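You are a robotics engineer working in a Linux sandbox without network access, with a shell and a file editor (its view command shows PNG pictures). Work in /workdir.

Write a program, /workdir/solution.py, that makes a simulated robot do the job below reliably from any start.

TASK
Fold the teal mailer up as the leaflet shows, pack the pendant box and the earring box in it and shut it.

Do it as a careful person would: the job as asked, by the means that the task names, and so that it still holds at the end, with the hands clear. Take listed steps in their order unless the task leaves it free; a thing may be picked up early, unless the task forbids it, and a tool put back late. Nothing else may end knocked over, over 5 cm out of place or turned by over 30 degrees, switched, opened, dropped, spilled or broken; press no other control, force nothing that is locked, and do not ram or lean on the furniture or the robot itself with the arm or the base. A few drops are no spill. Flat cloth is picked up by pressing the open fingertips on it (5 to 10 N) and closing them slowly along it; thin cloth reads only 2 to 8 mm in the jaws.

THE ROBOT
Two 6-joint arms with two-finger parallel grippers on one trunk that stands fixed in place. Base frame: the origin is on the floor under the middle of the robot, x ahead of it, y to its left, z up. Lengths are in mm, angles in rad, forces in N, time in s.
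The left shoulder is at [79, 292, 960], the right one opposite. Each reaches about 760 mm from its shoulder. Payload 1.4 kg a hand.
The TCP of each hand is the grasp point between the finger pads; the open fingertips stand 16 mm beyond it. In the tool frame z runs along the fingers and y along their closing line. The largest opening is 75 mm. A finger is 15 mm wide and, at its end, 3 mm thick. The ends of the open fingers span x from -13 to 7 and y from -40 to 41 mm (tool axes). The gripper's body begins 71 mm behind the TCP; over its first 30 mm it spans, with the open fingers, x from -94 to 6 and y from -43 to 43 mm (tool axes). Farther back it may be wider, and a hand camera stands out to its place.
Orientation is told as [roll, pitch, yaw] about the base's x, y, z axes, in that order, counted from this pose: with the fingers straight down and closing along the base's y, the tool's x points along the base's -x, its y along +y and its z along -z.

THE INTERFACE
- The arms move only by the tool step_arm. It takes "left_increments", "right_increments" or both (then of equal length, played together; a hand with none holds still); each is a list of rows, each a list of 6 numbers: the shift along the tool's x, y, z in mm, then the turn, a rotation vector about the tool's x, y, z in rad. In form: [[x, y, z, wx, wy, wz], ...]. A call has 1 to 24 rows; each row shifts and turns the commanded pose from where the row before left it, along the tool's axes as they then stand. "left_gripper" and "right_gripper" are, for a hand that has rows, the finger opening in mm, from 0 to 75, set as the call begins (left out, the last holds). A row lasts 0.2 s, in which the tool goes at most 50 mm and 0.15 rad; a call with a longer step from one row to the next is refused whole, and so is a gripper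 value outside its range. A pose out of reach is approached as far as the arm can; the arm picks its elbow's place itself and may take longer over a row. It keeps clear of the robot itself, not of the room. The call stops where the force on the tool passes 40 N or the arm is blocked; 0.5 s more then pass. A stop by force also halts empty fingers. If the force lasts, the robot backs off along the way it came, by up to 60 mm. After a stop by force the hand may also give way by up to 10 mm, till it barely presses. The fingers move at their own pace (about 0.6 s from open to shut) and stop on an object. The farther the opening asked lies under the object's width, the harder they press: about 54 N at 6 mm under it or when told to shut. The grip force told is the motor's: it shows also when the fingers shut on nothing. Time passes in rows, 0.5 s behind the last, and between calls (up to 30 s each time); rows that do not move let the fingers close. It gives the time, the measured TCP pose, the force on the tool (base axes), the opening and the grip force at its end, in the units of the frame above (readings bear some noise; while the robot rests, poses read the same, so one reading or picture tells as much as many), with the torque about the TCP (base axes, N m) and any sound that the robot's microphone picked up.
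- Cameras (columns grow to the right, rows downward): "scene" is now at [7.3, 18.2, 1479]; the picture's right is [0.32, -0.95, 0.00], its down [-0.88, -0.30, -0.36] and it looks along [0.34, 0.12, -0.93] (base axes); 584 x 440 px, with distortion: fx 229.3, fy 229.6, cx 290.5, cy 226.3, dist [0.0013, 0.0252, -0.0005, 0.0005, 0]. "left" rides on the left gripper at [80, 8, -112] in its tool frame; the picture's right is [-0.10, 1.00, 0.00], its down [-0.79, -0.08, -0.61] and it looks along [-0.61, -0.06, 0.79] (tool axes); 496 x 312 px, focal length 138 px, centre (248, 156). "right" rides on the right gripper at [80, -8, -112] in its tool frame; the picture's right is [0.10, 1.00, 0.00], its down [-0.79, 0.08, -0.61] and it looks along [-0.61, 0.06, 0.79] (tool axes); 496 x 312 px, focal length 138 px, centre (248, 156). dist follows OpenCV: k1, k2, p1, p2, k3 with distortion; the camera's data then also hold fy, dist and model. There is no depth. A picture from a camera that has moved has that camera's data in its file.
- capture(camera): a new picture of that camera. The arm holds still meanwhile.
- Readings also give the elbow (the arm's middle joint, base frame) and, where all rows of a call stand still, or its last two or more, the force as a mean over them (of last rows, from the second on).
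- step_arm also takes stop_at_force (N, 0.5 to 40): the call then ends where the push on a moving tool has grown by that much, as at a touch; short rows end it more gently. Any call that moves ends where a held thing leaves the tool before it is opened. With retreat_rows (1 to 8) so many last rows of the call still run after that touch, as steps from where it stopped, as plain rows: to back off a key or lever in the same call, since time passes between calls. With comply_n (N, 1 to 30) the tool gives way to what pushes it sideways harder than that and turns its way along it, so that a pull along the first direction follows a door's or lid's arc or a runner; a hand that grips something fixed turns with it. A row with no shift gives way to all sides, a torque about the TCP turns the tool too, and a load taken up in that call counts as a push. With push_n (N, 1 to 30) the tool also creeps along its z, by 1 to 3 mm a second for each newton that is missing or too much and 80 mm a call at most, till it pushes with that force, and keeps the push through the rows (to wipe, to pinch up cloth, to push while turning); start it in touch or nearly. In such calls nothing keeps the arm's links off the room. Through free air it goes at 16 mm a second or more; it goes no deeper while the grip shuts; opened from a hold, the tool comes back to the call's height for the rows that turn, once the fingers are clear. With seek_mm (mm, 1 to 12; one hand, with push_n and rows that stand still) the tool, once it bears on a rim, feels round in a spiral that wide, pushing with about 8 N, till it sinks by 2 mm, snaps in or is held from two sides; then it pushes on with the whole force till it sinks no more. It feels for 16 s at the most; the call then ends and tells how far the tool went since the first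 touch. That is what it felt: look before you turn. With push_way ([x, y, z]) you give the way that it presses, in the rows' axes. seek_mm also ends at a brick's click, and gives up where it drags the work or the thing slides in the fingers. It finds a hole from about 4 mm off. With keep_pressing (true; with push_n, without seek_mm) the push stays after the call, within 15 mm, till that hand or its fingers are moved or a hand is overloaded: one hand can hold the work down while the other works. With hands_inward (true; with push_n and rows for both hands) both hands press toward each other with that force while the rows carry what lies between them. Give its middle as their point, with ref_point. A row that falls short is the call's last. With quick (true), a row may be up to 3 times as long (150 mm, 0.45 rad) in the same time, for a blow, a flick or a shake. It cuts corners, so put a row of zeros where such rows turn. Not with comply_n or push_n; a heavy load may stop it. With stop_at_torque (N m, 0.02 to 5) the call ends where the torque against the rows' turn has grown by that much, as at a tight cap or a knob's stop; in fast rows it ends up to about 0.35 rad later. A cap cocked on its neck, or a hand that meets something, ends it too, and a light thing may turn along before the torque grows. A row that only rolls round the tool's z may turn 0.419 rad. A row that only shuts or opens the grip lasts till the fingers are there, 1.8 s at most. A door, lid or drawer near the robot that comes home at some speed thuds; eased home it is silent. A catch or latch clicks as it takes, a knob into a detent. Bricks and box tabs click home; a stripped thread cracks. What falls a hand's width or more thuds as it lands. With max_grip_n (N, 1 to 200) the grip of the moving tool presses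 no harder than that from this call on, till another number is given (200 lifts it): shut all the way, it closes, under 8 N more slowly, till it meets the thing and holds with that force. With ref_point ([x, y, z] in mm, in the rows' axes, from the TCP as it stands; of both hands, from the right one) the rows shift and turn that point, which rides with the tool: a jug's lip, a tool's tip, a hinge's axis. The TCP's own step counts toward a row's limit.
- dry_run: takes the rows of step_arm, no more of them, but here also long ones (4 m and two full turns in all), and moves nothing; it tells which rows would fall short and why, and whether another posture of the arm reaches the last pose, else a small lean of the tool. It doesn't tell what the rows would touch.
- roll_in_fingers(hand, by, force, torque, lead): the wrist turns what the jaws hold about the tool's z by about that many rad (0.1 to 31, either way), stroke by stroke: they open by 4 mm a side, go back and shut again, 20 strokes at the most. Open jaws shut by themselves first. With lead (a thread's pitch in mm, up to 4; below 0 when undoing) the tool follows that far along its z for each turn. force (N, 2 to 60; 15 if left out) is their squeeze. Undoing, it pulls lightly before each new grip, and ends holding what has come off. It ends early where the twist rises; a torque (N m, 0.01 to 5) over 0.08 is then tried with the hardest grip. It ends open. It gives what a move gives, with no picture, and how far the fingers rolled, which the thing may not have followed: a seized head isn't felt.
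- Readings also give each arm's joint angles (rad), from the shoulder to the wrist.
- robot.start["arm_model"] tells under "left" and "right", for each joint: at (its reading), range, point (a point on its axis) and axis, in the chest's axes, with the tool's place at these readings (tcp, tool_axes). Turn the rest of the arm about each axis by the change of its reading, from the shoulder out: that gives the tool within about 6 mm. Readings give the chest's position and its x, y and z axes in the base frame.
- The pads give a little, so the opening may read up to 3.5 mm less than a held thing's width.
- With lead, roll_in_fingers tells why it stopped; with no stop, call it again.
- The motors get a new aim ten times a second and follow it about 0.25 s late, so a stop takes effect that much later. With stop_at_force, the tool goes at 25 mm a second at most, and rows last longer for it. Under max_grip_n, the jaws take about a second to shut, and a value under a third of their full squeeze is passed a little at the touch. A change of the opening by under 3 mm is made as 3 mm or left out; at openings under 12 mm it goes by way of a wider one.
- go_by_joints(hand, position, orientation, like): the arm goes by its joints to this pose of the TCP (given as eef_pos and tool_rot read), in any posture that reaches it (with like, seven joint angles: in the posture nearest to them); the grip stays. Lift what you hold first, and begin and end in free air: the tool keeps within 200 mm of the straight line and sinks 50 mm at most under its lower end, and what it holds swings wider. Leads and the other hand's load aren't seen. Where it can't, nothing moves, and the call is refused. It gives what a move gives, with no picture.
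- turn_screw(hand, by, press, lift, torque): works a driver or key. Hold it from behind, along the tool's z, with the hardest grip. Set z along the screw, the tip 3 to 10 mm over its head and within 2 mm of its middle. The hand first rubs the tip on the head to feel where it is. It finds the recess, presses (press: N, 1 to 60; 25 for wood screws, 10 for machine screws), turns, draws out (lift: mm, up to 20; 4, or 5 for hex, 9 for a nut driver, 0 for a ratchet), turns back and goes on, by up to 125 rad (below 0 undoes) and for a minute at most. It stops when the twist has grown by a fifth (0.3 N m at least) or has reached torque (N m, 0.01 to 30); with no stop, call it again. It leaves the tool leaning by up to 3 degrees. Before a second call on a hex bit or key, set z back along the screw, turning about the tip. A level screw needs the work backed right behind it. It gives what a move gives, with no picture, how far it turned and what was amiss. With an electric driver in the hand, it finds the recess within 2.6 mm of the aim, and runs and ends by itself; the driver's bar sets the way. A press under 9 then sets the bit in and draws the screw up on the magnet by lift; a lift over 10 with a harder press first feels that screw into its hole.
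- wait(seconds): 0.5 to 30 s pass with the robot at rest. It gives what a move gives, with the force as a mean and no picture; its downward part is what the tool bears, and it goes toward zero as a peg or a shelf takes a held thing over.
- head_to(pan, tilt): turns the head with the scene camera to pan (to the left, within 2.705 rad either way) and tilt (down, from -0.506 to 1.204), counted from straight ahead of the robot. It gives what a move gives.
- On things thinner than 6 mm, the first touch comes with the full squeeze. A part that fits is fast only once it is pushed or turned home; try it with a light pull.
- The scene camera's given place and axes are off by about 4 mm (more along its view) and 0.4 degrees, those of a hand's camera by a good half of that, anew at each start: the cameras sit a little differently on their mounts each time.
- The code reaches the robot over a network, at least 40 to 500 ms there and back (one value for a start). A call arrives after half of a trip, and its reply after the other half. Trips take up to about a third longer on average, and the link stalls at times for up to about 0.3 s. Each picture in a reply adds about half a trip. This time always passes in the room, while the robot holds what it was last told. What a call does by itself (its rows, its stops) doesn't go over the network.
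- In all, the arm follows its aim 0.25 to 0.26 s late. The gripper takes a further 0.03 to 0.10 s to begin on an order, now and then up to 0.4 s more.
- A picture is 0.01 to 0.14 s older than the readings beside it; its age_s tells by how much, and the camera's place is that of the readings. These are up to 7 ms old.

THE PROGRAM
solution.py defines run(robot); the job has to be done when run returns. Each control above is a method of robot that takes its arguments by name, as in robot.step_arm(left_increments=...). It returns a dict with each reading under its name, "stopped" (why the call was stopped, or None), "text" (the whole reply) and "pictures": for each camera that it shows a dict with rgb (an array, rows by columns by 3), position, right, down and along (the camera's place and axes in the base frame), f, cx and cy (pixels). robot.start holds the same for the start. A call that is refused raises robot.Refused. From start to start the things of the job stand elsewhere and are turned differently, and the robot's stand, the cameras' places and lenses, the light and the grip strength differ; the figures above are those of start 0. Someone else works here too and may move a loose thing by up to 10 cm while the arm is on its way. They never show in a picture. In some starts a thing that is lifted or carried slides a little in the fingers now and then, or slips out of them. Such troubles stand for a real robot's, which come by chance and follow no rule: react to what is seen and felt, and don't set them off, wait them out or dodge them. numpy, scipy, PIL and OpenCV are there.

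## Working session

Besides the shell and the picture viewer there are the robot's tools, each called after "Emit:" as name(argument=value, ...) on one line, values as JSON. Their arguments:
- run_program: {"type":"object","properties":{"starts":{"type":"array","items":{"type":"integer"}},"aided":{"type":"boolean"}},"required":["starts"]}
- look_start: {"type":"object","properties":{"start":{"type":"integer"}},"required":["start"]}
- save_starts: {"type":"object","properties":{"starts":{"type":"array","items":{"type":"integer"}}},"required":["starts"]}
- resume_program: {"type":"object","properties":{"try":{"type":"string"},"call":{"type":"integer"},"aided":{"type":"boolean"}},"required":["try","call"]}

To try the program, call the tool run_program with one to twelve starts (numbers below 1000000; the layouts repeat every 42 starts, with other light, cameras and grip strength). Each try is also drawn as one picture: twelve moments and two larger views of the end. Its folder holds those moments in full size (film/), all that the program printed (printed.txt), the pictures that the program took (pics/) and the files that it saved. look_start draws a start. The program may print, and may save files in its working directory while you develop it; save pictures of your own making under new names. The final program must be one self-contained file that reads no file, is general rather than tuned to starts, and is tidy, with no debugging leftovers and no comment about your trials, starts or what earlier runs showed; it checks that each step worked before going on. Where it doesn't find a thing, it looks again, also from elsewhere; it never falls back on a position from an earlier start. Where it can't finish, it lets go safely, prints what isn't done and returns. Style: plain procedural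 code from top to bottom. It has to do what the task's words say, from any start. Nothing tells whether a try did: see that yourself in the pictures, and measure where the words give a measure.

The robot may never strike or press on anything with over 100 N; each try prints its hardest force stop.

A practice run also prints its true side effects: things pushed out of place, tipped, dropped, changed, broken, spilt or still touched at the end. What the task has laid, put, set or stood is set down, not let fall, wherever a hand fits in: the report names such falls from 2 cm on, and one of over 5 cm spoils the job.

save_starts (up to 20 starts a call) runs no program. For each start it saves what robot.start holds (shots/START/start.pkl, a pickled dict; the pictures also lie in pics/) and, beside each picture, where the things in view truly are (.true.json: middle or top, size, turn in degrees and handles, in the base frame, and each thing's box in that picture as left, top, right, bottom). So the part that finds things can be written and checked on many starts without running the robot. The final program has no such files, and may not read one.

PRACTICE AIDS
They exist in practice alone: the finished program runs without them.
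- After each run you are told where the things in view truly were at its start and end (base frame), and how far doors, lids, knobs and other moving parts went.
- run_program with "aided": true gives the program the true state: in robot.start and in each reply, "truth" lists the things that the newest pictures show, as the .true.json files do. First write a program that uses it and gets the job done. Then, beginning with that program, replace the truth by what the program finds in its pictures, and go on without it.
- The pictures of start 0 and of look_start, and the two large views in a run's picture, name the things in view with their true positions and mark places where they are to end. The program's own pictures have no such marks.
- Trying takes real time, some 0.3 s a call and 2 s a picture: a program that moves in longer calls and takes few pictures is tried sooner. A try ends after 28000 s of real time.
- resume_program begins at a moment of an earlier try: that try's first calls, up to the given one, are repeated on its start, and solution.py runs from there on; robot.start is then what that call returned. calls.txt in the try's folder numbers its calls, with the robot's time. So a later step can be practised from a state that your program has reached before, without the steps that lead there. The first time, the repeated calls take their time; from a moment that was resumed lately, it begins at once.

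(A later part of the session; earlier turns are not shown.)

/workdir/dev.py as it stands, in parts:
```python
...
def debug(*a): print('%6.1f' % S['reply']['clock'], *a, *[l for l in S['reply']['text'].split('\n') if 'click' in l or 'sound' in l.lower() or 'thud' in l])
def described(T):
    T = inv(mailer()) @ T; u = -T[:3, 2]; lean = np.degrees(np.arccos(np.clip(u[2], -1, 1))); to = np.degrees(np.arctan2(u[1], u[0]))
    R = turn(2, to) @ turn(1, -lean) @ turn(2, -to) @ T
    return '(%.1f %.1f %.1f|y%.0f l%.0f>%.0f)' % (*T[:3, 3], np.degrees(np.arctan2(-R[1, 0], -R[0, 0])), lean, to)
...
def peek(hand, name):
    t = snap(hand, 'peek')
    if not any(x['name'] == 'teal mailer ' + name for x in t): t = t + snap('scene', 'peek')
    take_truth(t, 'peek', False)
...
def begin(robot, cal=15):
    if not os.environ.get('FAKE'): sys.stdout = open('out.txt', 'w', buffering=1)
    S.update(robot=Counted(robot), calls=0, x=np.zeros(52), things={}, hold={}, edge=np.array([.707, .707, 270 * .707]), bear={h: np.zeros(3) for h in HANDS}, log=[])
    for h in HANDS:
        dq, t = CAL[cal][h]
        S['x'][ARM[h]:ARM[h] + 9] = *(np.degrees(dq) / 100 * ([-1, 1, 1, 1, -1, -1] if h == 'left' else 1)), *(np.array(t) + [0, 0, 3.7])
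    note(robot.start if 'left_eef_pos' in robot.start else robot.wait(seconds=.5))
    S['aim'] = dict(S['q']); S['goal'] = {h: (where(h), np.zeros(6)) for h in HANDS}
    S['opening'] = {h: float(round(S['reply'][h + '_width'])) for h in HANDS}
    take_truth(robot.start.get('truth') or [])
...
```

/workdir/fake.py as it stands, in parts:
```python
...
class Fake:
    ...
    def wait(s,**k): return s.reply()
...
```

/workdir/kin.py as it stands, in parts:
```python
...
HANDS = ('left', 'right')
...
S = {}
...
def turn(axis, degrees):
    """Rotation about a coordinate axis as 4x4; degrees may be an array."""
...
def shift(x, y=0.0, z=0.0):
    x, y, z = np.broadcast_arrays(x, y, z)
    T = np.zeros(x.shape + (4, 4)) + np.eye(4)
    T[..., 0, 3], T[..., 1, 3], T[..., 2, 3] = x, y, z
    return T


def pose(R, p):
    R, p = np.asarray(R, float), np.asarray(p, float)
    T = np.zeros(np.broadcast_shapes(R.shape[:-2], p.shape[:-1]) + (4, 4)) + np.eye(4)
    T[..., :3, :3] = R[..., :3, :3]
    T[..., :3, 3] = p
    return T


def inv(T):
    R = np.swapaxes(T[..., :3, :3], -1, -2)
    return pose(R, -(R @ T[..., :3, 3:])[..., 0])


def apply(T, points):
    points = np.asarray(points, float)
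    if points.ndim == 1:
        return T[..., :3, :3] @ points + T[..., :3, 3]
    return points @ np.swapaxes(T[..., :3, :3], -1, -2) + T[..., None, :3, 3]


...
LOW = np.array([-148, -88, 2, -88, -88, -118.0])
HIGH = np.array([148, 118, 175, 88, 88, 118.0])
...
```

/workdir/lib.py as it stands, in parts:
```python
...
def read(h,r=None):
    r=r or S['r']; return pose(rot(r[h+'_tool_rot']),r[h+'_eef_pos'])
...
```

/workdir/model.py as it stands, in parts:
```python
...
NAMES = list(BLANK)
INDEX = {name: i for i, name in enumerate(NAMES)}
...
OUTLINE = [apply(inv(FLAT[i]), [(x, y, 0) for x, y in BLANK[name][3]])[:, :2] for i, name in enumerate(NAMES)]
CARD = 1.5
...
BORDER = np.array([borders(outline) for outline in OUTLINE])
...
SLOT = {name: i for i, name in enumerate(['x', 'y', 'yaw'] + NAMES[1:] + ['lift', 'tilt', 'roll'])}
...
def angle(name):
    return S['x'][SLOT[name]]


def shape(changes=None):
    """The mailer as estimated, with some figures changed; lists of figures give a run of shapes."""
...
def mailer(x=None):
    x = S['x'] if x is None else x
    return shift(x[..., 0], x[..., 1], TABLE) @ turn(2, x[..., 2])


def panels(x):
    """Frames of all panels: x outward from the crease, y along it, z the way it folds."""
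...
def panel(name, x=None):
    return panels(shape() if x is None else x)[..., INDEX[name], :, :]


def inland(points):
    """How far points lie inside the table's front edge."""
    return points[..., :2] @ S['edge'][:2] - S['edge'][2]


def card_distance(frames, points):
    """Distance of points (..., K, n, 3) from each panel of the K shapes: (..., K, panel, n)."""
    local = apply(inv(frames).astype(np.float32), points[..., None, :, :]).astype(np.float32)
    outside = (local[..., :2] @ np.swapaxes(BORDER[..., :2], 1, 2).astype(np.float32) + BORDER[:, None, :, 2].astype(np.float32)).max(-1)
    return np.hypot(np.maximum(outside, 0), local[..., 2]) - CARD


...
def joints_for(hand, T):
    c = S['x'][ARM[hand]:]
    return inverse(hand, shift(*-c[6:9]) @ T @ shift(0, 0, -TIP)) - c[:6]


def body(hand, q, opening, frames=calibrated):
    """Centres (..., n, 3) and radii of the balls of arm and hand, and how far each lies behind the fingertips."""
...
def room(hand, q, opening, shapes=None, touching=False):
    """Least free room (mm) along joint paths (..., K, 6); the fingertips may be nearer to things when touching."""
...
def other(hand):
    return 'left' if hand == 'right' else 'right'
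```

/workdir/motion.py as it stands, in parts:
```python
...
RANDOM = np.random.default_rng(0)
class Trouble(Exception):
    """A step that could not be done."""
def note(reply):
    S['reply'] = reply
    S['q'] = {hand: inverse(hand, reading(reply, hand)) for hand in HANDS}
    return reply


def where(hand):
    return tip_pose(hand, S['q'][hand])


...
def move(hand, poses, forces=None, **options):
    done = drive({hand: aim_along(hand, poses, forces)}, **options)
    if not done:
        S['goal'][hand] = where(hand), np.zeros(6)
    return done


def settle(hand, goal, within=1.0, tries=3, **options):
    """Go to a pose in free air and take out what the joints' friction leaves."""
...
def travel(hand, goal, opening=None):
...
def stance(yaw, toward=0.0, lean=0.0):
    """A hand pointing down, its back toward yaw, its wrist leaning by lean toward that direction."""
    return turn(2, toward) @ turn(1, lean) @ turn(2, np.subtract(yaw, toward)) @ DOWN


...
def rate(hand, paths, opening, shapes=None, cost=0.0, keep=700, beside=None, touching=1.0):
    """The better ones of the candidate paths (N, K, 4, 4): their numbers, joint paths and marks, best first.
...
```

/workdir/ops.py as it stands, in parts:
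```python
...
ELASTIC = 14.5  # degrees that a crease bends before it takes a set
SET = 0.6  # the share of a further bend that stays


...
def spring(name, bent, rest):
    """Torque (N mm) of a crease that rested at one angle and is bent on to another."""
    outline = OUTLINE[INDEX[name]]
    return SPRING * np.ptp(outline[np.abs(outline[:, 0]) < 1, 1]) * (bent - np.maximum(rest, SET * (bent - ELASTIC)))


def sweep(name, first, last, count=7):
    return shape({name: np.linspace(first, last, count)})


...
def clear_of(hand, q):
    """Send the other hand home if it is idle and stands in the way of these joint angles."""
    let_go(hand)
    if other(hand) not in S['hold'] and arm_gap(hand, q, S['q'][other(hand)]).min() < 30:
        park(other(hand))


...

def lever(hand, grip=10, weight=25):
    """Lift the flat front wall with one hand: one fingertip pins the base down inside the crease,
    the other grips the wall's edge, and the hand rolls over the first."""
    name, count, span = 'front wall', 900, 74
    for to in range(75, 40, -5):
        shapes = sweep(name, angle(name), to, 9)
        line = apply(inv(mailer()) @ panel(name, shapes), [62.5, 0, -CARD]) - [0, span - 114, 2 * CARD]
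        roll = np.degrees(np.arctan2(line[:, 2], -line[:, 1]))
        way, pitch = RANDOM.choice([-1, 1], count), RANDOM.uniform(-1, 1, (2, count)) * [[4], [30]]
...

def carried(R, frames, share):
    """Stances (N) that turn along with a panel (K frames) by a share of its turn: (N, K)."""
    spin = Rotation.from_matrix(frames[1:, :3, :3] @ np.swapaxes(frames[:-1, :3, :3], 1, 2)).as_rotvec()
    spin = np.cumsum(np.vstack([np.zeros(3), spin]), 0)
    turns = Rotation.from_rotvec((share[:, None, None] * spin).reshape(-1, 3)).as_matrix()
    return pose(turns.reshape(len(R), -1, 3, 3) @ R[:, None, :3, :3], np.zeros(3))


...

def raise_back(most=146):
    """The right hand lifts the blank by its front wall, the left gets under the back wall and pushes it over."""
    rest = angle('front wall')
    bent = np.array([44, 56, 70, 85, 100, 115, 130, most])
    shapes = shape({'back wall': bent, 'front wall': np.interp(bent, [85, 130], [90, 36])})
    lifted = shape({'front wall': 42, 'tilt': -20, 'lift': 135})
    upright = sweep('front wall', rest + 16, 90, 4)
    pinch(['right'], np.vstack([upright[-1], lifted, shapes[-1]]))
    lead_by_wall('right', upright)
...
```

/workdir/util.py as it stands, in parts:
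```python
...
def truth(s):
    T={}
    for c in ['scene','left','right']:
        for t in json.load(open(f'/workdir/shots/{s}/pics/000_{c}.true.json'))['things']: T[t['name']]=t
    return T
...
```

View /workdir/start0/pics/000_scene.png

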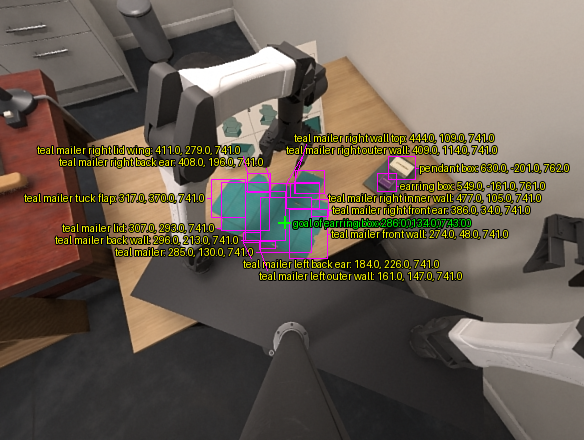

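```bash
cd /workdir && cp ops.py old/ops_ctx4.py
python3 - <<'E'
s=open('ops.py').read()
a=s.index('def lever(');b=s.index('def carried(')
new='''def lever(hands, name, grip=10, weight=25, hold=15):
    """Lift a flat flap with one hand: one fingertip pins the card down inside the crease,
    the other grips the flap's edge, and the hand rolls over the first."""
    mark, hand, to, arc, touch, outer, span, q = plan_lever(hands, name)
    if mark < -10:
        raise Trouble('no hand can reach the ' + name)
    inward = -panel(name, shape({name: 0}))[:3, 0]
    landing = shift(*(-7 * inward)) @ touch
    debug('lever', hand, name, to, 'mark %.1f' % mark, described(arc[0]), described(arc[-1]))
    clear_of(hand, q)
    travel(hand, shift(0, 0, 25) @ landing, span + 1)
    settle(hand, shift(0, 0, 7) @ landing, within=2, tries=1)
    S['bear'][hand] = outer
    move(hand, [landing, landing, shift(*(4 * inward)) @ touch], [[0, 0, 0], [0, 0, -5], inward * 3 - [0, 0, 4]], speed=5)
    off = (where(hand) - touch)[:3, 3]
    debug('touch', off, described(where(hand)), S['reply'][hand + '_force'])
    arc = shift(*(off * [1, 1, 0] - 2 * inward)) @ arc
    S['bear'][hand] = -0.2 * outer
    move(hand, arc[0], [0, 0, -weight], speed=6)
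    move(hand, arc[0], [0, 0, -weight], grip=span - 15, max_grip_n=grip)
    debug('gripped', S['reply'][hand + '_width'], S['reply'][hand + '_grasp_force'], described(where(hand)), S['reply'][hand + '_force'])
    S['bear'][hand] = -outer
    move(hand, arc[1:], [0, 0, -weight], speed=9)
    debug('rolled', S['reply'][hand + '_width'], described(where(hand)), described(arc[-1]), S['reply'][hand + '_force'])
    peek(hand, name)
    pause(hold)
    move(hand, arc[-1], [0, 0, -weight / 2], grip=span + 1, max_grip_n=200)
    S['bear'][hand] = np.zeros(3)
    here = shift(0, 0, 14) @ arc[-1]
    move(hand, [here, shift(0, 0, 10) @ here @ shift(0, 0, -30)], speed=12)
    S['x'][SLOT[name]] = set_after(to - 8, hold)


def plan_lever(hands, name, count=600):
    outline, F, best = OUTLINE[INDEX[name]], panel(name, shape({name: 0})), (-99,) + (None,) * 7
    length = outline[:, 0].max()
    span, edge = min(74, length + 12), outline[outline[:, 0] > length - 1, 1]
    for to in range(70, 34, -7):
        shapes = sweep(name, angle(name), to, 9)
        line = apply(inv(F) @ panel(name, shapes), [length, 0, -CARD]) - [length - span, 0, CARD]
        roll = np.degrees(np.arctan2(line[:, 2], line[:, 0]))
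        way, pitch = RANDOM.choice([-1, 1], count), RANDOM.uniform(-1, 1, (2, count)) * [[5], [30]]
        along = RANDOM.uniform(edge.min() + 14, edge.max() - 14, count)
        pitches = pitch[0, :, None] + (pitch[1] - pitch[0])[:, None] * np.linspace(0, 1, 9) ** 2
        R = turn(1, -roll) @ turn(0, pitches) @ stance(90 * way)[:, None]
        arc = F @ shift(length - span, along[:, None], CARD + 6 * np.abs(np.sin(np.radians(pitches)))) @ pose(R, line / 2)
        outer = shift(0, -way * span / 2, 0)
        touch = arc[:, 0] @ outer @ turn(0, -4 * way) @ inv(outer)
        landing = shift(*(7 * F[:3, 0])) @ touch
        paths = np.concatenate([(shift(0, 0, 25) @ landing)[:, None], landing[:, None], arc], 1)
        cost = 0.2 * np.abs(pitch[0]) + 0.1 * np.abs(pitch[1]) + 0.3 * (70 - to) + np.maximum(25 - inland(apply(landing @ outer, [0, 0, 0])), 0)
        cost += 30 * (np.abs(along) < 24) + 0.05 * np.abs(np.abs(along) - 40) if name == 'front wall' else 0.2 * np.abs(along - edge.mean())
        for hand in hands:
            numbers, q, marks = rate(hand, paths, span + 1, shapes[[0, 0, *range(9)]], cost, 60)
            if len(numbers) and marks[0] > best[0]:
                k = numbers[0]
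                best = marks[0], hand, to, arc[k], touch[k], outer[k, :3, 3], span, q[0]
        if best[0] > 12 - 0.3 * (77 - to):
            break
    return best


def pause(seconds):
    while seconds >= 0.5:
        note(S['robot'].wait(seconds=min(seconds, 30)))
        seconds -= 30


def set_after(bent, seconds):
    """Where a crease comes to rest after it was held bent for so long."""
    return (bent - ELASTIC) * (1 - (1 - SET) * np.exp(-seconds / CREEP))


def depth_in(name, points):
    """How far points of a panel's plane lie inside its outline."""
    return -(points[..., :2] @ BORDER[INDEX[name], :, :2].T + BORDER[INDEX[name], :, 2]).max(-1)


def grasps(name, count):
    """Hand poses in a panel's frame: the fingers lie on its faces, well inside its outline."""
    outline = OUTLINE[INDEX[name]]
    spots = RANDOM.uniform(outline.min(0), outline.max(0), (30 * count, 2))
    held = shift(*spots.T) @ turn(2, RANDOM.uniform(-125, 125, len(spots))) @ turn(1, -90) @ turn(2, RANDOM.choice([-90, 90], len(spots)))
    depth = depth_in(name, apply(held, [[0, 0, 0], [0, 0, -12], [0, 0, -22], [0, 0, -36]]))
    good = (depth[:, 0] > 12) & (depth[:, 1] > 12) & (depth[:, 2] > 3) & (depth[:, 3] < 0)
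    if name == 'front wall':
        good &= np.abs(apply(held, [0, 0, -20])[:, 1]) > 22
    return held[good][:count]


def plan_pinch(hands, name, shapes, beside=None, count=1200):
    """The best way to take a panel by its faces so that the hand can follow it through these shapes.
    On a low flap the fingers may begin steeper than the flap."""
    best, first = (-99,) + (None,) * 5, angle(name)
    length = OUTLINE[INDEX[name]][:, 0].max()
    for skew in (0, 8, 16, 24, 32) if panel(name)[2, 2] > 0.5 else (0,):
        held = grasps(name, count)
        run = np.vstack([shape({name: first + skew}), shapes])
        frames = panel(name, run)
        arc = frames @ held[:, None]
        opening = 32 + 28 * np.sin(np.radians(skew)) - 8 * (skew > 0)
        start = shift(*(apply(panel(name), [length - 14, 0, 0]) - apply(frames[0], [length - 14, 0, 0]))) @ arc[:, 0]
        approach = np.stack([start @ shift(0, 0, -52), start @ shift(0, 0, -36), start, arc[:, 0]], 1)
        cost = 0.2 * skew
        for hand in hands:
            others = None if beside is None else np.vstack([S['q'][other(hand)], beside + np.zeros((len(shapes), 6))])
            numbers, q, marks = rate(hand, arc, 3, run, cost, 120, others)
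            if len(numbers):
                some, near, more = rate(hand, approach[numbers, :3], opening, None, 14 - marks, 40, touching=0.4)
                if len(some) and more[0] > best[0]:
                    best = more[0], hand, approach[numbers[some[0]]], opening, np.vstack([near[0], q[some[0]]]), skew
    return best


def pinch(hands, name, shapes, beside=None):
    mark, hand, approach, opening, q, skew = plan_pinch(hands, name, shapes, beside)
    if mark < -15:
        raise Trouble('no hand can take the ' + name)
    debug('pinch', hand, name, 'mark %.1f skew %d opening %.0f' % (mark, skew, opening), described(approach[2]))
    clear_of(hand, q)
    travel(hand, approach[0], opening)
    settle(hand, approach[1], within=2, tries=1)
    settle(hand, approach[2], within=2, tries=1)
    move(hand, approach[3], grip=0, max_grip_n=200, speed=6, rest=1)
    debug('pinched', S['reply'][hand + '_width'], described(where(hand)), S['reply'][hand + '_force'])
    if S['reply'][hand + '_width'] < 1.3:
        raise Trouble('the pinch missed')
    S['opening'][hand] = 3
    S['rest'][name] = angle(name)
    S['x'][SLOT[name]] += skew
    S['hold'][hand] = 'pinch'
    S['grasp'][hand] = name, inv(panel(name)) @ approach[3]
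    peek(hand, name)
    return hand


def held_at(hand, shapes):
    name, grasp = S['grasp'][hand]
    return panel(name, shapes) @ grasp


def crease_load(hand, name, shapes, press):
    """The load that a pinching hand has to exert to keep a crease bent and to press it down: a force and a torque."""
    frames = panel(name, shapes)
    torque = -spring(name, shapes[:, SLOT[name]], S['rest'][name])[:, None] * frames[:, :3, 1]
    force = np.zeros((len(shapes), 3)) + press
    arm = held_at(hand, shapes)[:, :3, 3] - frames[:, :3, 3]
    arm -= frames[:, :3, 1] * (arm * frames[:, :3, 1]).sum(1, keepdims=True)
    return np.c_[force, torque - np.cross(arm, force)]


def guide(hand, name, shapes, press=(0, 0, -3), speed=14):
    """Bend a crease through these shapes with the hand that pinches the card."""
    shapes = np.atleast_2d(shapes)
    move(hand, held_at(hand, shapes), crease_load(hand, name, shapes, press), speed=speed)
    S['x'][:22] = shapes[-1]
    S['rest'][name] = max(S['rest'][name], set_after(shapes[:, SLOT[name]].max(), 0))
    debug('led', described(where(hand)), described(S['goal'][hand][0]), S['reply'][hand + '_force'])


def back_shapes(ear, most=112):
    bent = np.array([8, 20, 35, 50, 65, 80, 95, most])
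    return shape({'back wall': bent, ear: np.interp(bent, [20, 75], [45, 0])})


'''
s=s[:a]+new+s[b:s.index('def raise_back(')]
s=s.replace("SET = 0.6  # the share of a further bend that stays","SET = 0.6  # the share of a further bend that stays\nCREEP = 40.0  # seconds in which the remainder sets")
s=s.replace("bent - np.maximum(rest, SET * (bent - ELASTIC)))","np.maximum(bent - np.maximum(rest, SET * (bent - ELASTIC)), -ELASTIC) - 0 * bent + 0 * rest)".replace("np.maximum(bent - np.maximum(rest, SET * (bent - ELASTIC)), -ELASTIC) - 0 * bent + 0 * rest)","np.maximum(bent - np.maximum(rest, SET * (bent - ELASTIC)), -ELASTIC))"))
open('ops.py','w').write(s)
s=open('dev.py').read()
s=s.replace("hold={}, edge","hold={}, grasp={}, rest={n: 0 for n in NAMES}, edge")
open('dev.py','w').write(s)
E
grep -n "return SPRING" ops.py
cat > tmp/feas3.py <<'E'
import sys,time; sys.path.insert(0,'/workdir')
from ops import *
S.update(x=np.zeros(52),things={},hold={},opening={'left':3,'right':3},edge=np.array([.707,.707,0]))
for yaw in map(float,sys.argv[1:]):
    print('yaw',yaw,' lever fw L/R | lever LBE L/R, pinch L | lever RBE L/R, pinch R')
    for x in (320,380,440):
        row=''
        for y in (0,70,140):
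            S['x'][:22]=0;S['x'][:3]=x,y,yaw
            row+='   [%3.0f/%3.0f'%tuple(plan_lever([h],'front wall',200)[0] for h in HANDS)
            for side in HANDS:
                ear=side+' back ear';S['x'][3:22]=0
                a=[plan_lever([h],ear,200)[0] for h in HANDS]
                S['x'][SLOT[ear]]=33
                row+='|%3.0f/%3.0f %3.0f'%(*a,plan_pinch([side],ear,back_shapes(ear),count=500)[0])
            row+=']'
        print(x,row,flush=True)
E
(time python3 tmp/feas3.py -15 -30 > tmp/f1.txt) 2>&1 | grep real & python3 tmp/feas3.py -45 -60 -80 > tmp/f2.txt; wait; cat tmp/f1.txt tmp/f2.txt
```

```text
21:    return SPRING * np.ptp(outline[np.abs(outline[:, 0]) < 1, 1]) * (np.maximum(bent - np.maximum(rest, SET * (bent - ELASTIC)), -ELASTIC))
real	0m16.398s
yaw -15.0  lever fw L/R | lever LBE L/R, pinch L | lever RBE L/R, pinch R
320    [ 10/  5|-22/-22 -99| 11/-99 -99]   [ 10/  1|-25/-36 -99| 11/-99 -99]   [ 10/ -6|-29/-99 -99| 11/-99 -99]
380    [ 10/  4|  7/  9 -99|-99/-99 -99]   [ 10/  2|  8/-99 -99| 11/-99 -99]   [ 10/-99|  8/-99 -99| 11/-99 -99]
440    [  9/  3|  4/  4 -56|-99/-99 -99]   [ 10/  1|  4/-99 -51|-99/-99 -99]   [ 10/-99|  6/-99 -55|-99/-99 -99]
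yaw -30.0  lever fw L/R | lever LBE L/R, pinch L | lever RBE L/R, pinch R
320    [ 10/  4|  4/  6 -99| 10/  7 -99]   [ 10/  2|  4/-99 -99| 11/-99 -99]   [ 10/-99|  6/-99 -99| 11/-99 -99]
380    [ 10/  3|  5/  9 -99|-99/-99 -99]   [ 11/ -1|  6/-99 -99|-99/-99 -99]   [ 10/-99|  9/-99 -99| 11/-99 -99]
440    [ 10/  2|  3/-99 -46|-99/-99 -99]   [ 10/-99|  5/-99 -44|-99/-99 -99]   [ 10/-99|  6/-99 -45|-99/-99 -99]
yaw -45.0  lever fw L/R | lever LBE L/R, pinch L | lever RBE L/R, pinch R
320    [ 10/  4|  7/  9 -99|-99/ 10 -99]   [ 10/  3|  9/-99 -99| 11/-99 -99]   [ 10/-97| 10/-99 -99| 11/-99 -99]
380    [ 10/  3|  4/-99 -58|-99/-99 -99]   [ 10/-99|  7/-99 -65|-99/-99 -99]   [ 10/-99|  8/-99 -99| 11/-99 -99]
440    [ 10/ -8|  3/-99 -42|-99/-99 -99]   [ 10/-99|  4/-99 -41|-99/-99 -99]   [  9/-99|  7/-99 -38|-99/-99 -99]
yaw -60.0  lever fw L/R | lever LBE L/R, pinch L | lever RBE L/R, pinch R
320    [ 10/  4|  7/-99 -99|-99/ 10 -99]   [ 10/  4|  8/-99 -99| 11/  9 -99]   [  9/  1| 10/-99 -99| 11/-99 -99]
380    [ 10/  3|  5/-99 -43|-99/  8 -99]   [  9/  1|  7/-99 -46|  8/-99 -99]   [  9/-39|  9/-99 -46|  9/-99 -99]
440    [  8/ -1|  3/-99 -34|-99/-99 -99]   [  9/-99|  5/-99 -40|-99/-99 -99]   [  8/-99|  8/-99 -74|-99/-99 -99]
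yaw -80.0  lever fw L/R | lever LBE L/R, pinch L | lever RBE L/R, pinch R
320    [  7/ -9|  8/-99 -35|-99/ 10 -99]   [  8/-10| 10/-99 -50| 10/  7 -99]   [  8/-13| 10/-99 -75| 11/  1 -99]
380    [  7/  4|  7/-99 -94|-99/  9 -99]   [  8/  3|  9/-99 -99|-99/  4 -99]   [  8/  1| 10/-99 -99| 10/-99 -99]
440    [  6/  2|  5/-99 -99|-99/  3 -99]   [  5/  1|  9/-99 -99|-99/-99 -99]   [  5/-99| 10/-99 -99|-99/-99 -99]
```

```bash
cd /workdir && cat > tmp/d1.py <<'E'
import sys,time; sys.path.insert(0,'/workdir')
from dev import *
S.update(x=np.zeros(52),things={},hold={},opening={'left':3,'right':3},edge=np.array([.707,.707,0]))
S['x'][:3]=map(float,sys.argv[1:4]).__iter__().__next__(),float(sys.argv[2]),float(sys.argv[3])
hand=sys.argv[4];ear=hand+' back ear';S['x'][SLOT[ear]]=45
run=np.vstack([shape(),back_shapes(ear)])
held=grasps(ear,3000);print(len(held))
arc=panel(ear,run)@held[:,None]
q=joints_for(hand,arc)
u=-held[:,:3,2];tilt=np.degrees(np.arctan2(u[:,1],u[:,0]));way=np.sign(held[:,2,1])
ins=np.minimum(q-LOW,HIGH-q)
for w in (-1,1):
  for t in range(-80,81,20):
    k=np.flatnonzero((way==w)&(abs(tilt-t)<6))
    if not len(k): continue
    k=k[0]
    print(w,int(tilt[k]),held[k,:2,3],'limits',ins[k].min(1).astype(int),ins[k].argmin(1),'room',np.array([room(hand,np.clip(q[k,j:j+1],LOW+30,HIGH-30)*0+q[k,j:j+1],3,run[j],1) for j in range(len(run))]).astype(int))
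E
python3 tmp/d1.py 420 70 -45 left
```

```text
3000
-1 -84 [26.4  4.5] limits [-122 -115 -104   -1   19   35   48   58   53] [3 3 3 3 3 3 3 3 2] room [-306 -287 -261  -29  -30  -30  -31  -31  -32]
-1 -57 [13.8  5.2] limits [-4 10 29 44 48 52 43 33 26] [3 3 3 4 4 2 2 2 2] room [-34 -15 -15 -15 -15 -15 -16 -16 -16]
-1 -36 [23.9  5.5] limits [34 38 46 43 33 27 22 14  7] [4 4 4 2 2 2 2 2 2] room [  5   7   7   3  -5  -6   0   0 -13]
-1 -14 [12.7 -9.8] limits [ 43  45  36  24  15   0  -6 -18 -35] [4 2 2 2 3 3 3 3 3] room [  6   6   6   6   3 -25 -36 -46 -89]
-1 -4 [16.3  3.7] limits [ 37  32  24  12 -19 -36 -40 -47 -55] [2 2 2 3 3 3 3 3 3] room [   6    6    6    6  -49  -90 -101 -118 -139]
-1 19 [ 16.1 -15.1] limits [ 21  17  11 -37 -64 -75 -80 -83 -85] [2 2 3 3 3 3 3 3 3] room [   6    6   -3  -93 -161 -188 -200 -208 -213]
-1 40 [21.2 -6.1] limits [ 13   0 -19 -64 -82 -87 -90 -94 -98] [2 3 3 3 3 3 3 3 3] room [ -12  -28  -49 -161 -205 -218 -226 -235 -247]
-1 61 [27.2  5.9] limits [  9  -8 -44 -85 -91 -90 -90 -92 -98] [3 3 3 3 3 3 3 3 3] room [ -36  -42 -111 -212 -229 -226 -226 -232 -245]
-1 77 [26.5 -0.9] limits [ 12 -29 -90 -99 -96 -91 -88 -88 -92] [4 3 3 3 3 3 3 3 3] room [ -46  -74 -226 -248 -241 -230 -249 -253 -244]
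1 -84 [31.2  9.3] limits [-43 -28 -37 -35 -31 -26 -25 -33 -42] [3 3 5 5 5 5 5 5 5] room [-109  -71  -93  -88  -79  -66  -62  -83 -105]
1 -63 [19.5  6.6] limits [-38 -45 -56 -51 -42 -31 -24 -28 -31] [5 5 5 5 5 5 5 5 5] room [ -96 -114 -140 -127 -106  -78  -61  -71  -78]
1 -35 [19.5 13.6] limits [-41 -37 -32 -40 -55 -49 -33 -28 -21] [5 5 5 5 5 5 5 5 5] room [-103  -92  -80 -101 -137 -123  -82  -71  -54]
1 -17 [13.5  1.2] limits [-16 -15 -15 -24 -37 -55 -50 -39 -38] [5 5 5 5 5 5 5 5 3] room [ -40  -38  -37  -60  -94 -137 -126  -98  -95]
1 1 [18.8  2.8] limits [  2   1  -1 -31 -54 -59 -58 -58 -56] [5 5 5 3 3 3 3 5 3] room [   7    1  -26  -78 -136 -149 -145 -145 -140]
1 19 [ 16.7 -15. ] limits [ 11   8  -1 -43 -63 -69 -71 -71 -71] [5 5 3 3 3 3 3 3 3] room [  -6  -20  -38 -108 -158 -174 -178 -178 -178]
1 34 [18.1  6.4] limits [ 17   7  -7 -49 -66 -71 -72 -72 -74] [3 3 3 3 3 3 3 3 3] room [ -28  -39  -42 -122 -167 -178 -201 -208 -207]
1 55 [19.9  5. ] limits [ 24  10 -19 -62 -71 -71 -69 -68 -68] [3 3 3 3 3 3 3 3 3] room [ -26  -40  -60 -155 -186 -228 -251 -258 -253]
1 80 [28.6 -5.9] limits [   6  -36  -76  -78  -73  -65  -59  -59 -185] [4 3 3 3 3 3 2 2 3] room [ -58  -91 -192 -195 -226 -251 -148 -148 -462]
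```

```bash
cd /workdir && sed -i 's/range(-80,81,20)/(range(-65,-10,12) if hand=="left" else range(17,70,12))/' tmp/d1.py && python3 tmp/d1.py 350 0 -45 right;  python3 tmp/d1.py 350 30 -75 right; python3 tmp/d1.py 350 0 -15 right; python3 tmp/d1.py 400 30 -85 left
```

```text
3000
-1 19 [ 16.1 -15.1] limits [ -98  -93  -85  -86  -92 -101 -104 -100  -97] [3 3 3 3 3 3 3 3 3] room [-245 -232 -213 -215 -231 -253 -260 -251 -244]
-1 33 [19.6 -8. ] limits [-107 -102  -95  -92  -93  -95  -94  -87  -79] [3 3 3 3 3 3 3 3 3] room [-268 -256 -237 -232 -233 -238 -235 -218 -198]
-1 40 [21.2 -6.1] limits [-111 -106  -98  -95  -94  -93  -90  -82    4] [3 3 3 3 3 3 3 3 3] room [-278 -265 -246 -238 -235 -234 -226 -206    1]
-1 50 [ 24.8 -15.9] limits [-116 -111 -103  -98  -94  -90  -85  -75   29] [3 3 3 3 3 3 3 3 3] room [-292 -279 -259 -246 -235 -226 -212 -188    4]
-1 60 [13.6 -5.1] limits [-121 -116 -108 -101  -95  -89  -82   15   46] [3 3 3 3 3 3 3 3 3] room [-303 -290 -271 -254 -238 -223 -205  -14  -14]
1 20 [12.8  3.8] limits [ -94  -90  -83  -85  -94 -105 -110 -106 -103] [3 3 3 3 3 3 3 3 3] room [-237 -226 -208 -214 -235 -263 -275 -266 -259]
1 30 [ 18.7 -10.1] limits [-101  -97  -90  -90  -93  -99  -99  -93  -30] [3 3 3 3 3 3 3 3 5] room [-254 -242 -225 -225 -234 -247 -249 -234  -77]
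1 45 [25.7 -7.5] limits [-110 -105  -98  -95  -94  -94  -90   -5  -11] [3 3 3 3 3 3 3 5 5] room [-276 -264 -246 -239 -236 -235 -226  -13  -28]
1 49 [24.4 -4.3] limits [-112 -107 -100  -96  -94  -93  -88   -2   -7] [3 3 3 3 3 3 3 5 5] room [-280 -269 -250 -242 -236 -232 -222  -13  -18]
1 70 [14.1 -4.5] limits [-122 -117 -109 -102  -95  -89  -80   12   11] [3 3 3 3 3 3 3 5 5] room [-305 -293 -274 -256 -239 -222 -200  -16  -16]
3000
-1 19 [ 16.1 -15.1] limits [-45 -45 -45 -30  -8  20  19  17  15] [5 5 5 5 5 4 4 4 4] room [-113 -113 -114  -76  -22  -41  -44  -42  -49]
-1 33 [19.6 -8. ] limits [-99 -34 -35 -19   0  22  33  31  29] [3 5 5 5 5 5 4 4 4] room [-247  -86  -87  -48    0   -6   -7   -4  -13]
-1 40 [21.2 -6.1] limits [-104  -98  -31  -16    2   21   34   35   35] [3 3 5 5 5 5 3 5 5] room [-261 -246  -79  -40    5    6    6    6    1]
-1 50 [ 24.8 -15.9] limits [-112 -106  -97  -12    3   20   31   31   31] [3 3 3 5 5 5 5 5 5] room [-281 -267 -244  -31    4    4    4    4    4]
-1 60 [13.6 -5.1] limits [-118 -113 -104  -95   -1   15   26   25   25] [3 3 3 3 3 3 5 5 5] room [-296 -282 -260 -239  -14  -14  -14  -14  -14]
1 20 [12.8  3.8] limits [-80 -74  22  36  26  20  18  18  17] [3 3 3 4 4 4 4 4 4] room [-202 -187    5    5    5  -16  -27  -27  -26]
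1 30 [ 18.7 -10.1] limits [-91 -85 -76  21  30  29  28  28  28] [3 3 3 3 3 3 5 5 5] room [-228 -213 -190    5   -2   -4  -13  -13  -14]
1 45 [25.7 -7.5] limits [-104  -98  -89  -83    3   17   33   34   34] [3 3 3 3 3 3 3 5 5] room [-260 -246 -224 -208  -10   -6   -7   -7   -7]
1 49 [24.4 -4.3] limits [-107 -101  -92  -86  -81   14   32   36   36] [3 3 3 3 3 3 3 5 5] room [-267 -253 -231 -215 -202   -9  -13  -13  -13]
1 70 [14.1 -4.5] limits [-120 -114 -106  -97  -89  -81   26   45   46] [3 3 3 3 3 3 3 5 5] room [-300 -286 -265 -244 -224 -204  -16  -16  -16]
3000
-1 19 [ 16.1 -15.1] limits [-103  -99  -94  -98 -105 -111 -113 -111 -111] [3 3 3 3 3 3 3 3 3] room [-259 -249 -236 -247 -263 -279 -283 -279 -278]
-1 33 [19.6 -8. ] limits [-110 -105  -99 -100 -102 -104 -103 -100  -97] [3 3 3 3 3 3 3 3 3] room [-275 -264 -249 -250 -255 -260 -259 -250 -243]
-1 40 [21.2 -6.1] limits [-113 -108 -101 -100 -100 -101  -99  -95  -91] [3 3 3 3 3 3 3 3 3] room [-282 -271 -254 -251 -252 -253 -249 -237 -228]
-1 50 [ 24.8 -15.9] limits [-117 -112 -105 -101  -98  -96  -92  -86  -80] [3 3 3 3 3 3 3 3 3] room [-293 -281 -263 -253 -246 -241 -231 -216 -200]
-1 60 [13.6 -5.1] limits [-121 -116 -108 -102  -97  -93  -87  -80  -71] [3 3 3 3 3 3 3 3 3] room [-304 -290 -271 -256 -244 -233 -219 -200 -179]
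1 20 [12.8  3.8] limits [-101  -97  -93  -99 -108 -116 -119 -118 -117] [3 3 3 3 3 3 3 3 3] room [-252 -244 -233 -247 -270 -291 -299 -295 -294]
1 30 [ 18.7 -10.1] limits [-105 -102  -96  -99 -104 -109 -110 -107 -106] [3 3 3 3 3 3 3 3 3] room [-264 -255 -242 -249 -261 -273 -276 -269 -265]
1 45 [25.7 -7.5] limits [-112 -108 -101 -100 -101 -102 -100  -94  -90] [3 3 3 3 3 3 3 3 3] room [-280 -270 -254 -252 -253 -255 -250 -237 -225]
1 49 [24.4 -4.3] limits [-113 -109 -103 -101 -100 -100  -97  -92  -86] [3 3 3 3 3 3 3 3 3] room [-284 -273 -257 -253 -251 -251 -244 -230 -215]
1 70 [14.1 -4.5] limits [-122 -117 -109 -103  -97  -91  -84  -13  -19] [3 3 3 3 3 3 3 5 5] room [-305 -292 -273 -257 -243 -229 -212  -33  -48]
3000
-1 -67 [19.1  4. ] limits [-116 -111 -102  -93  -85   16   38   54   45] [3 3 3 3 3 3 3 5 2] room [-292 -277 -255 -234 -214  -15  -16  -16  -16]
-1 -57 [13.8  5.2] limits [-109 -103  -94  -86    5   26   45   51   42] [3 3 3 3 3 3 3 5 2] room [-274 -259 -236 -216  -15  -15  -16  -16  -16]
-1 -36 [23.9  5.5] limits [-92 -86   6  29  37  33  33  36  38] [3 3 3 3 4 4 4 4 2] room [-232 -216    7    3   -5   -6    0    0    0]
-1 -30 [14.5 -1.6] limits [-86 -79  20  40  33  28  27  30  33] [3 3 3 3 4 4 4 4 4] room [-215 -199    6    4   -5   -6   -2   -2   -3]
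-1 -13 [14.5 -7.3] limits [22 37 45 35 24 14 11 12 13] [3 3 4 4 4 4 4 4 4] room [  5   5   5   5   0 -30 -42 -42 -40]
1 -63 [19.5  6.6] limits [-119 -113 -104  -17   -4    8   17   15   15] [3 3 3 5 5 5 5 5 5] room [-298 -283 -261  -43  -16  -16  -16  -16  -16]
1 -51 [22.7  6.3] limits [-111 -105  -33  -20   -5   10   20   20   20] [3 3 5 5 5 5 5 5 5] room [-277 -262  -84  -50  -13    7    7    7    7]
1 -35 [19.5 13.6] limits [-40 -41 -43 -29 -11   9  24  23  23] [5 5 5 5 5 5 5 5 5] room [-100 -104 -109  -73  -28   -8   -9   -6  -15]
1 -29 [16.2 -4. ] limits [-45 -46 -48 -34 -15   7  24  24  24] [5 5 5 5 5 5 5 5 5] room [-113 -116 -120  -85  -39   -4   -4   -3  -11]
1 -13 [14. 10.] limits [-61 -61 -60 -53 -37  -8  11  11  12] [5 5 5 5 5 5 4 4 4] room [-154 -152 -150 -133  -94  -48  -51  -49  -55]
```

```bash
cd /workdir && python3 - <<'E'
s=open('ops.py').read()
a=s.index('def back_shapes(');b=s.index('def carried(')
s=s[:a]+'''def back_shapes(ear, most=110):
    bent = np.array([8, 20, 35, 50, 65, 80, 95, most])
    lift = np.maximum(bent - 95, 0) * 0.45
    return shape({'back wall': bent, ear: np.interp(bent, [20, 75], [45, 27]), 'lift': lift, 'tilt': -0.56 * lift})


'''+s[b:]
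open('ops.py','w').write(s)
E
cat > tmp/feas3.py <<'E'
import sys,time; sys.path.insert(0,'/workdir')
from ops import *
S.update(x=np.zeros(52),things={},hold={},opening={'left':3,'right':3},edge=np.array([.707,.707,0]))
for yaw in map(float,sys.argv[1:]):
    print('yaw',yaw,' lever LBE L, pinch L')
    for x in (340,380,420,460,500):
        row=''
        for y in (-50,0,50,100,150,200):
            S['x'][:22]=0;S['x'][:3]=x,y,yaw
            ear='left back ear'
            a=plan_lever(['left'],ear,200)[0]
            S['x'][SLOT[ear]]=28
            row+='   %3.0f %3.0f'%(a,plan_pinch(['left'],ear,back_shapes(ear),count=800)[0])
        print(x,row,flush=True)
E
(time python3 tmp/feas3.py -15 -30 > tmp/f1.txt) 2>&1 | grep real & python3 tmp/feas3.py -45 -60 -80 > tmp/f2.txt; wait; cat tmp/f1.txt tmp/f2.txt
python3 - <<'E'
import util,numpy as np
for s in range(42):
    T=util.truth(s);o='%2d'%s
    for n in ('teal mailer','order board','pendant box','earring box','mailer leaflet'):
        o+=' | %4.0f %4.0f %4.0f'%(*T[n]['centre'][:2],T[n]['yaw']) if n in T else ' |'+' '*15
    print(o)
E
```

```text
real	0m44.398s
yaw -15.0  lever LBE L, pinch L
340     -8 -99     8 -99     9 -99     9 -99     9 -99     9 -99
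380      6 -99     7 -99     8 -99     9 -99     8 -99     9 -99
420      5 -99     6 -99     6 -99     7 -99     7 -99     7 -99
460      3 -74     4 -73     5 -75     5 -75     5 -76     6 -72
500      1 -43     2 -76     3 -74     3 -78     3 -61     5 -72
yaw -30.0  lever LBE L, pinch L
340      6 -99     6 -99     8 -99     8 -99    10 -99    10 -99
380      5 -99     5 -99     6 -99     7 -99     8 -99     9 -99
420      3 -92     3 -99     5 -95     6 -96     7 -99     7 -99
460    -99 -67     0 -73     3 -75     5 -77     6 -97     5 -97
500    -99 -71   -99 -82     1 -70     3 -69     5 -72     5 -72
yaw -45.0  lever LBE L, pinch L
340      5 -99     6 -99     8 -99     9 -99     9 -99    10 -99
380      3 -99     5 -99     6 -99     7 -99     9 -99     9 -99
420      2 -83     4 -99     6 -99     6 -99     7 -99     8 -99
460     -8 -80     2 -71     4 -78     4 -99     6 -99     7 -99
500    -99 -66     1 -82     1 -74     3 -97     5 -99     6 -99
yaw -60.0  lever LBE L, pinch L
340      5 -99     6 -99     8 -99     9 -99    10 -99    11 -99
380      4 -99     5 -99     7 -99     8 -99     9 -99    10 -99
420      1 -97     4 -99     5 -99     7 -99     9 -99    10 -99
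460      0 -99     2 -99     5 -99     6 -99     8 -99     9 -99
500    -99 -99     0 -99     2 -99     5 -99     6 -99     8 -99
yaw -80.0  lever LBE L, pinch L
340      6 -99     7 -99     9 -99    10 -99    10 -99    11 -99
380      5 -99     7 -99     9 -99    10 -99    10 -99    11 -99
420      3 -99     6 -99     8 -99     9 -99    10 -99    10 -99
460    -99 -99     4 -99     7 -99     9 -99    10 -99    10 -99
500    -99 -99   -99 -99   -99 -99     3 -99     8 -99     9 -99
 0 |  285  130   -8 |                |  630 -201   67 |  549 -161   67 |               
 1 |  372   20  -30 |                |  717 -149   91 |  627 -146   91 |               
 2 |  351  150  -73 |  417 -240  -97 |  373 -235  -94 |  462 -246  -94 |               
 3 |  360  166  -58 |  340 -203 -128 |  304 -175 -125 |  375 -231 -125 |               
 4 |  350   74  -48 |                |  696  -38  166 |  670 -124  166 |               
 5 |  401  195  -84 |                |  521 -166  151 |  473 -242  151 |               
 6 |  353   25  -29 |                |  591 -166  -50 |  663 -112  -50 |               
 7 |  350   20  -60 |                |  623 -125  -64 |  706  -91  -64 |               
 8 |  271  140  -34 |                |  631  -19   83 |  543   -5   83 |  518  498  -45
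 9 |  311  123  -55 |                |  586 -140  -39 |  646  -73  -39 |               
10 |  327   35  -63 |                |  607 -185  -72 |  694 -161  -72 |               
11 |  251  101  -23 |                |  604  -80 -152 |  641 -162 -152 |               
12 |  372   84  -42 |                |  634 -142 -128 |  702 -201 -128 |               
13 |  375   57  -65 |                |  712 -126    7 |  706  -36    7 |               
14 |  362   -5  -28 |                |  555 -218  -52 |  629 -167  -52 |               
15 |  446   45  -75 |                |  646 -106 -159 |  674 -192 -159 |  601  436  -47
16 |  331  112   -9 |                |  599 -118  -10 |  620  -30  -10 |               
17 |  416   91  -36 |                |  623 -149  -48 |  693  -93  -48 |  631  390  -40
18 |  326  109  -78 |                |  600 -114  -16 |  629  -29  -16 |               
19 |  351   82  -61 |                |  647 -109 -115 |  727 -151 -115 |               
20 |  436  -36  -19 |                |  691 -254  -58 |  769 -211  -58 |               
21 |  439   67  -11 |                |  622 -218  -73 |  710 -196  -73 |               
22 |  389    6  -57 |                |  726 -259   72 |  642 -227   72 |               
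23 |  398   44  -64 |                |  700 -108  169 |  679 -195  169 |               
24 |  329  103  -39 |                |  666 -120   34 |  619  -43   34 |               
25 |  305   92  -75 |                |  485 -141  -91 |  575 -148  -91 |               
26 |  334   66  -80 |                |  669 -146  127 |  595 -196  127 |               
27 |  492  124   -7 |                |  725 -145    7 |  719  -55    7 |               
28 |  366   82  -67 |                |  650 -120 -123 |  722 -174 -123 |               
29 |  448   69  -51 |                |  745 -151  116 |  662 -186  116 |               
30 |  279  146  -19 |                |  486  -63  -89 |  576  -66  -89 |               
31 |  373  104  -30 |                |  625 -212   12 |  611 -123   12 |               
32 |  280   71  -44 |                |  604 -146   58 |  530  -95   58 |               
33 |  357  122  -47 |                |  653  -26  148 |  602  -99  148 |               
34 |  409  157  -18 |                |  639  -91  -50 |  711  -37  -50 |               
35 |  353   47  -57 |                |  623 -154  -21 |  660  -72  -21 |               
36 |  341   59  -49 |                |  717 -253   34 |  671 -175   34 |               
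37 |  380  134  -12 |                |  635  -24  120 |  555  -64  120 |               
38 |  400   17  -20 |                |  659 -139  124 |  582 -185  124 |               
39 |  416   74  -62 |                |  714  -33  119 |  634  -73  119 |               
40 |  300  110  -34 |                |  538 -154  -49 |  609  -99  -49 |               
41 |  442  131  -74 |  498 -228   74 |  541 -240   77 |  455 -215   77 |               
```

```bash
cd /workdir && sed -i 's/range(-65,-10,12)/range(-53,-20,6)/' tmp/d1.py && cat >> tmp/d1.py <<'E'
k=np.flatnonzero((way==-1)&(abs(tilt+38)<3))[:3]
for k in k:
  for j in (0,5,8):
    c,r,b=body(hand,q[k,j],3);d=card_distance(panels(run[j][None]),c[None])[0]+np.maximum(0,16-.3*b)-r
    i,n=np.unravel_index(d.argmin(),d.shape);print(j,held[k,:2,3],NAMES[i],n,b[n],d.min().round(1),'table',(c[:,2]-r-740)[b>53].min().round(1),described(arc[k,j]),q[k,j])
E
python3 tmp/d1.py 460 30 -45 left
```

```text
3000
-1 -57 [13.8  5.2] limits [-89   5  27  46  57  61  51  44  40] [3 3 3 3 4 2 2 2 2] room [-223  -15  -15  -15  -15  -15  -15  -15  -15]
-1 -50 [18.8 -0.1] limits [10 25 41 49 59 51 42 36 31] [3 3 4 4 4 2 2 2 2] room [-19  -7  -7  -9 -10  -9  -8  -8  -8]
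-1 -36 [23.9  5.5] limits [32 38 47 53 42 33 26 22 12] [4 4 4 2 2 2 2 2 3] room [  5   7   7   6   3   2   0   0 -23]
-1 -36 [23.9  5.5] limits [32 38 47 53 42 33 26 22 12] [4 4 4 2 2 2 2 2 3] room [  5   7   7   6   3   2   0   0 -23]
-1 -30 [14.5 -1.6] limits [35 41 50 49 39 30 24 20  0] [4 4 4 2 2 2 2 3 3] room [  6   6   6   6   5   2   0  -9 -29]
-1 -22 [17.5  2.9] limits [ 40  46  51  39  30  23  13  -3 -24] [4 4 2 2 2 2 3 3 3] room [  6   6   6   6   6   6 -15 -36 -60]
1 -51 [22.7  6.3] limits [-60 -52 -44 -42 -43 -48 -52 -54 -60] [5 5 5 5 5 5 5 5 5] room [-151 -132 -110 -106 -109 -120 -130 -135 -150]
1 -51 [22.7  6.3] limits [-60 -52 -44 -42 -43 -48 -52 -54 -60] [5 5 5 5 5 5 5 5 5] room [-151 -132 -110 -106 -109 -120 -130 -135 -150]
1 -35 [19.5 13.6] limits [-28 -25 -23 -25 -31 -40 -49 -57 -51] [5 5 5 5 5 5 5 5 5] room [ -71  -64  -57  -64  -78 -100 -124 -144 -129]
1 -35 [19.5 13.6] limits [-28 -25 -23 -25 -31 -40 -49 -57 -51] [5 5 5 5 5 5 5 5 5] room [ -71  -64  -57  -64  -78 -100 -124 -144 -129]
1 -29 [16.2 -4. ] limits [-22 -20 -19 -23 -29 -39 -49 -59 -48] [5 5 5 5 5 5 5 5 5] room [ -56  -52  -49  -58  -74  -98 -124 -148 -122]
1 -27 [20.2  3.9] limits [-18 -17 -16 -20 -28 -38 -49 -59 -47] [5 5 5 5 5 5 5 5 5] room [ -47  -44  -42  -52  -70  -95 -123 -149 -119]
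0 [23.9  5.5] left back ear 38 28.0 7.6 table 5.4 (-106.9 77.5 18.4|y75 l55>134) [  3.   59.5  88.6  37.7  55.  -23.5]
5 [23.9  5.5] left lid wing 68 74.0 2.0 table 43.9 (-110.6 51.6 30.2|y41 l45>-170) [-15.1  23.9 141.3 -28.4  14.1 -16.5]
8 [23.9  5.5] left lid wing 68 74.0 -0.6 table -22.3 (-111.3 31.1 27.7|y16 l67>-141) [-41.6  39.7 153.9 -76.  -32.    7.5]
0 [17.6 -1.6] left lid wing 68 74.0 3.6 table -5.5 (-102.4 84.6 13.9|y73 l57>130) [  3.2  66.7  76.6  49.8  56.5 -17.4]
5 [17.6 -1.6] left lid wing 68 74.0 -4.7 table 59.4 (-105.2 57.4 35.2|y40 l41>-174) [-14.2  24.1 134.8 -17.7  15.9 -14.7]
8 [17.6 -1.6] left lid wing 68 74.0 -6.6 table -3.8 (-105.7 30.9 35.3|y17 l63>-140) [-41.6  32.8 150.7 -60.9 -32.5   4.8]
0 [12.9  2. ] left lid wing 68 74.0 3.5 table -4.7 (-99.1 81.0 10.6|y74 l56>132) [  2.6  63.5  82.8  41.2  55.6 -22.3]
5 [12.9  2. ] left lid wing 68 74.0 -4.8 table 48.4 (-101.1 58.1 31.0|y40 l44>-171) [-14.8  25.3 136.9 -23.8  14.8 -15.9]
8 [12.9  2. ] left lid wing 68 74.0 -6.7 table -13.3 (-101.5 34.3 32.9|y16 l65>-141) [-41.1  36.5 151.2 -68.5 -31.7   6.9]
```

```bash
cd /workdir
python3 - <<'E'
s=open('ops.py').read()
a=s.index('def back_shapes(');b=s.index('def carried(')
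s=s[:a]+'''def swing_shapes(most=106):
    """The blank curls up over its back crease, and comes back with the back wall standing."""
    tilt = np.array([0, 15, 30, 42, 55, 68, 80, 93, most])
    up = shape({'tilt': tilt, 'back wall': tilt, 'front wall': np.interp(tilt, [0, 30, 55, 80, most], [70, 100, 122, 128, 120]) - tilt})
    up[:, :2] += 0.15 * np.minimum(tilt, 90)[:, None] * mailer()[:2, 1]
    tilt = np.array([88, 66, 44, 22, 0, 0])
    down = shape({'x': up[-1, 0], 'y': up[-1, 1], 'tilt': tilt, 'back wall': 88, 'front wall': [18, 28, 46, 68, 90, 104]})
    return up, down


'''+s[b:]
open('ops.py','w').write(s)
E
cat > tmp/feas3.py <<'E'
import sys,time; sys.path.insert(0,'/workdir')
from ops import *
S.update(x=np.zeros(52),things={},hold={},opening={'left':3,'right':3},edge=np.array([.707,.707,0]))
for yaw in map(float,sys.argv[1:]):
    print('yaw',yaw,' swing L')
    for x in (300,340,380,420,460):
        row=''
        for y in (0,50,100,150,200):
            S['x'][:22]=0;S['x'][:3]=x,y,yaw
            S['x'][3]=38
            row+='   %3.0f'%(plan_pinch(['left'],'front wall',np.vstack(swing_shapes())[::2],count=500)[0])
        print(x,row,flush=True)
E
(time python3 tmp/feas3.py -10 -25 -40 > tmp/f1.txt) 2>&1 | grep real & python3 tmp/feas3.py -55 -70 -85 > tmp/f2.txt; wait; paste tmp/f1.txt tmp/f2.txt
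```

```text
real	0m41.295s
yaw -10.0  swing L	yaw -55.0  swing L
300    -39    -0     3     4     6	300    -99   -99   -99   -99   -99
340      1     3     5     9     8	340    -55   -57   -57   -57   -66
380      2     4     7     9     9	380      4     1    -3   -16   -29
420      0     3     5     9     9	420      0    -3   -14   -27   -45
460      5     7     9     9     9	460      2     1     1     0    -5
yaw -25.0  swing L	yaw -70.0  swing L
300    -89   -10     2     2     2	300    -99   -99   -99   -99   -99
340      3     4     4     7     8	340    -71   -67   -79   -94   -99
380      5     6     9     9     9	380    -54   -74   -79   -88   -99
420      4     9     9     9     9	420     -3   -21   -36   -99   -84
460      6     9     9     9     9	460     -8   -45   -99   -68   -99
yaw -40.0  swing L	yaw -85.0  swing L
300    -81   -56   -34   -45   -68	300    -99   -99   -99   -99   -99
340     -2    -1    -4    -5    -4	340    -99   -99   -99   -99   -99
380      5     5     6     5     2	380    -99   -79   -78   -99   -99
420      9     9     9     6    -3	420    -99   -99   -99   -99   -99
460      6     9     9     4    -0	460    -99   -99   -99   -99   -99
```

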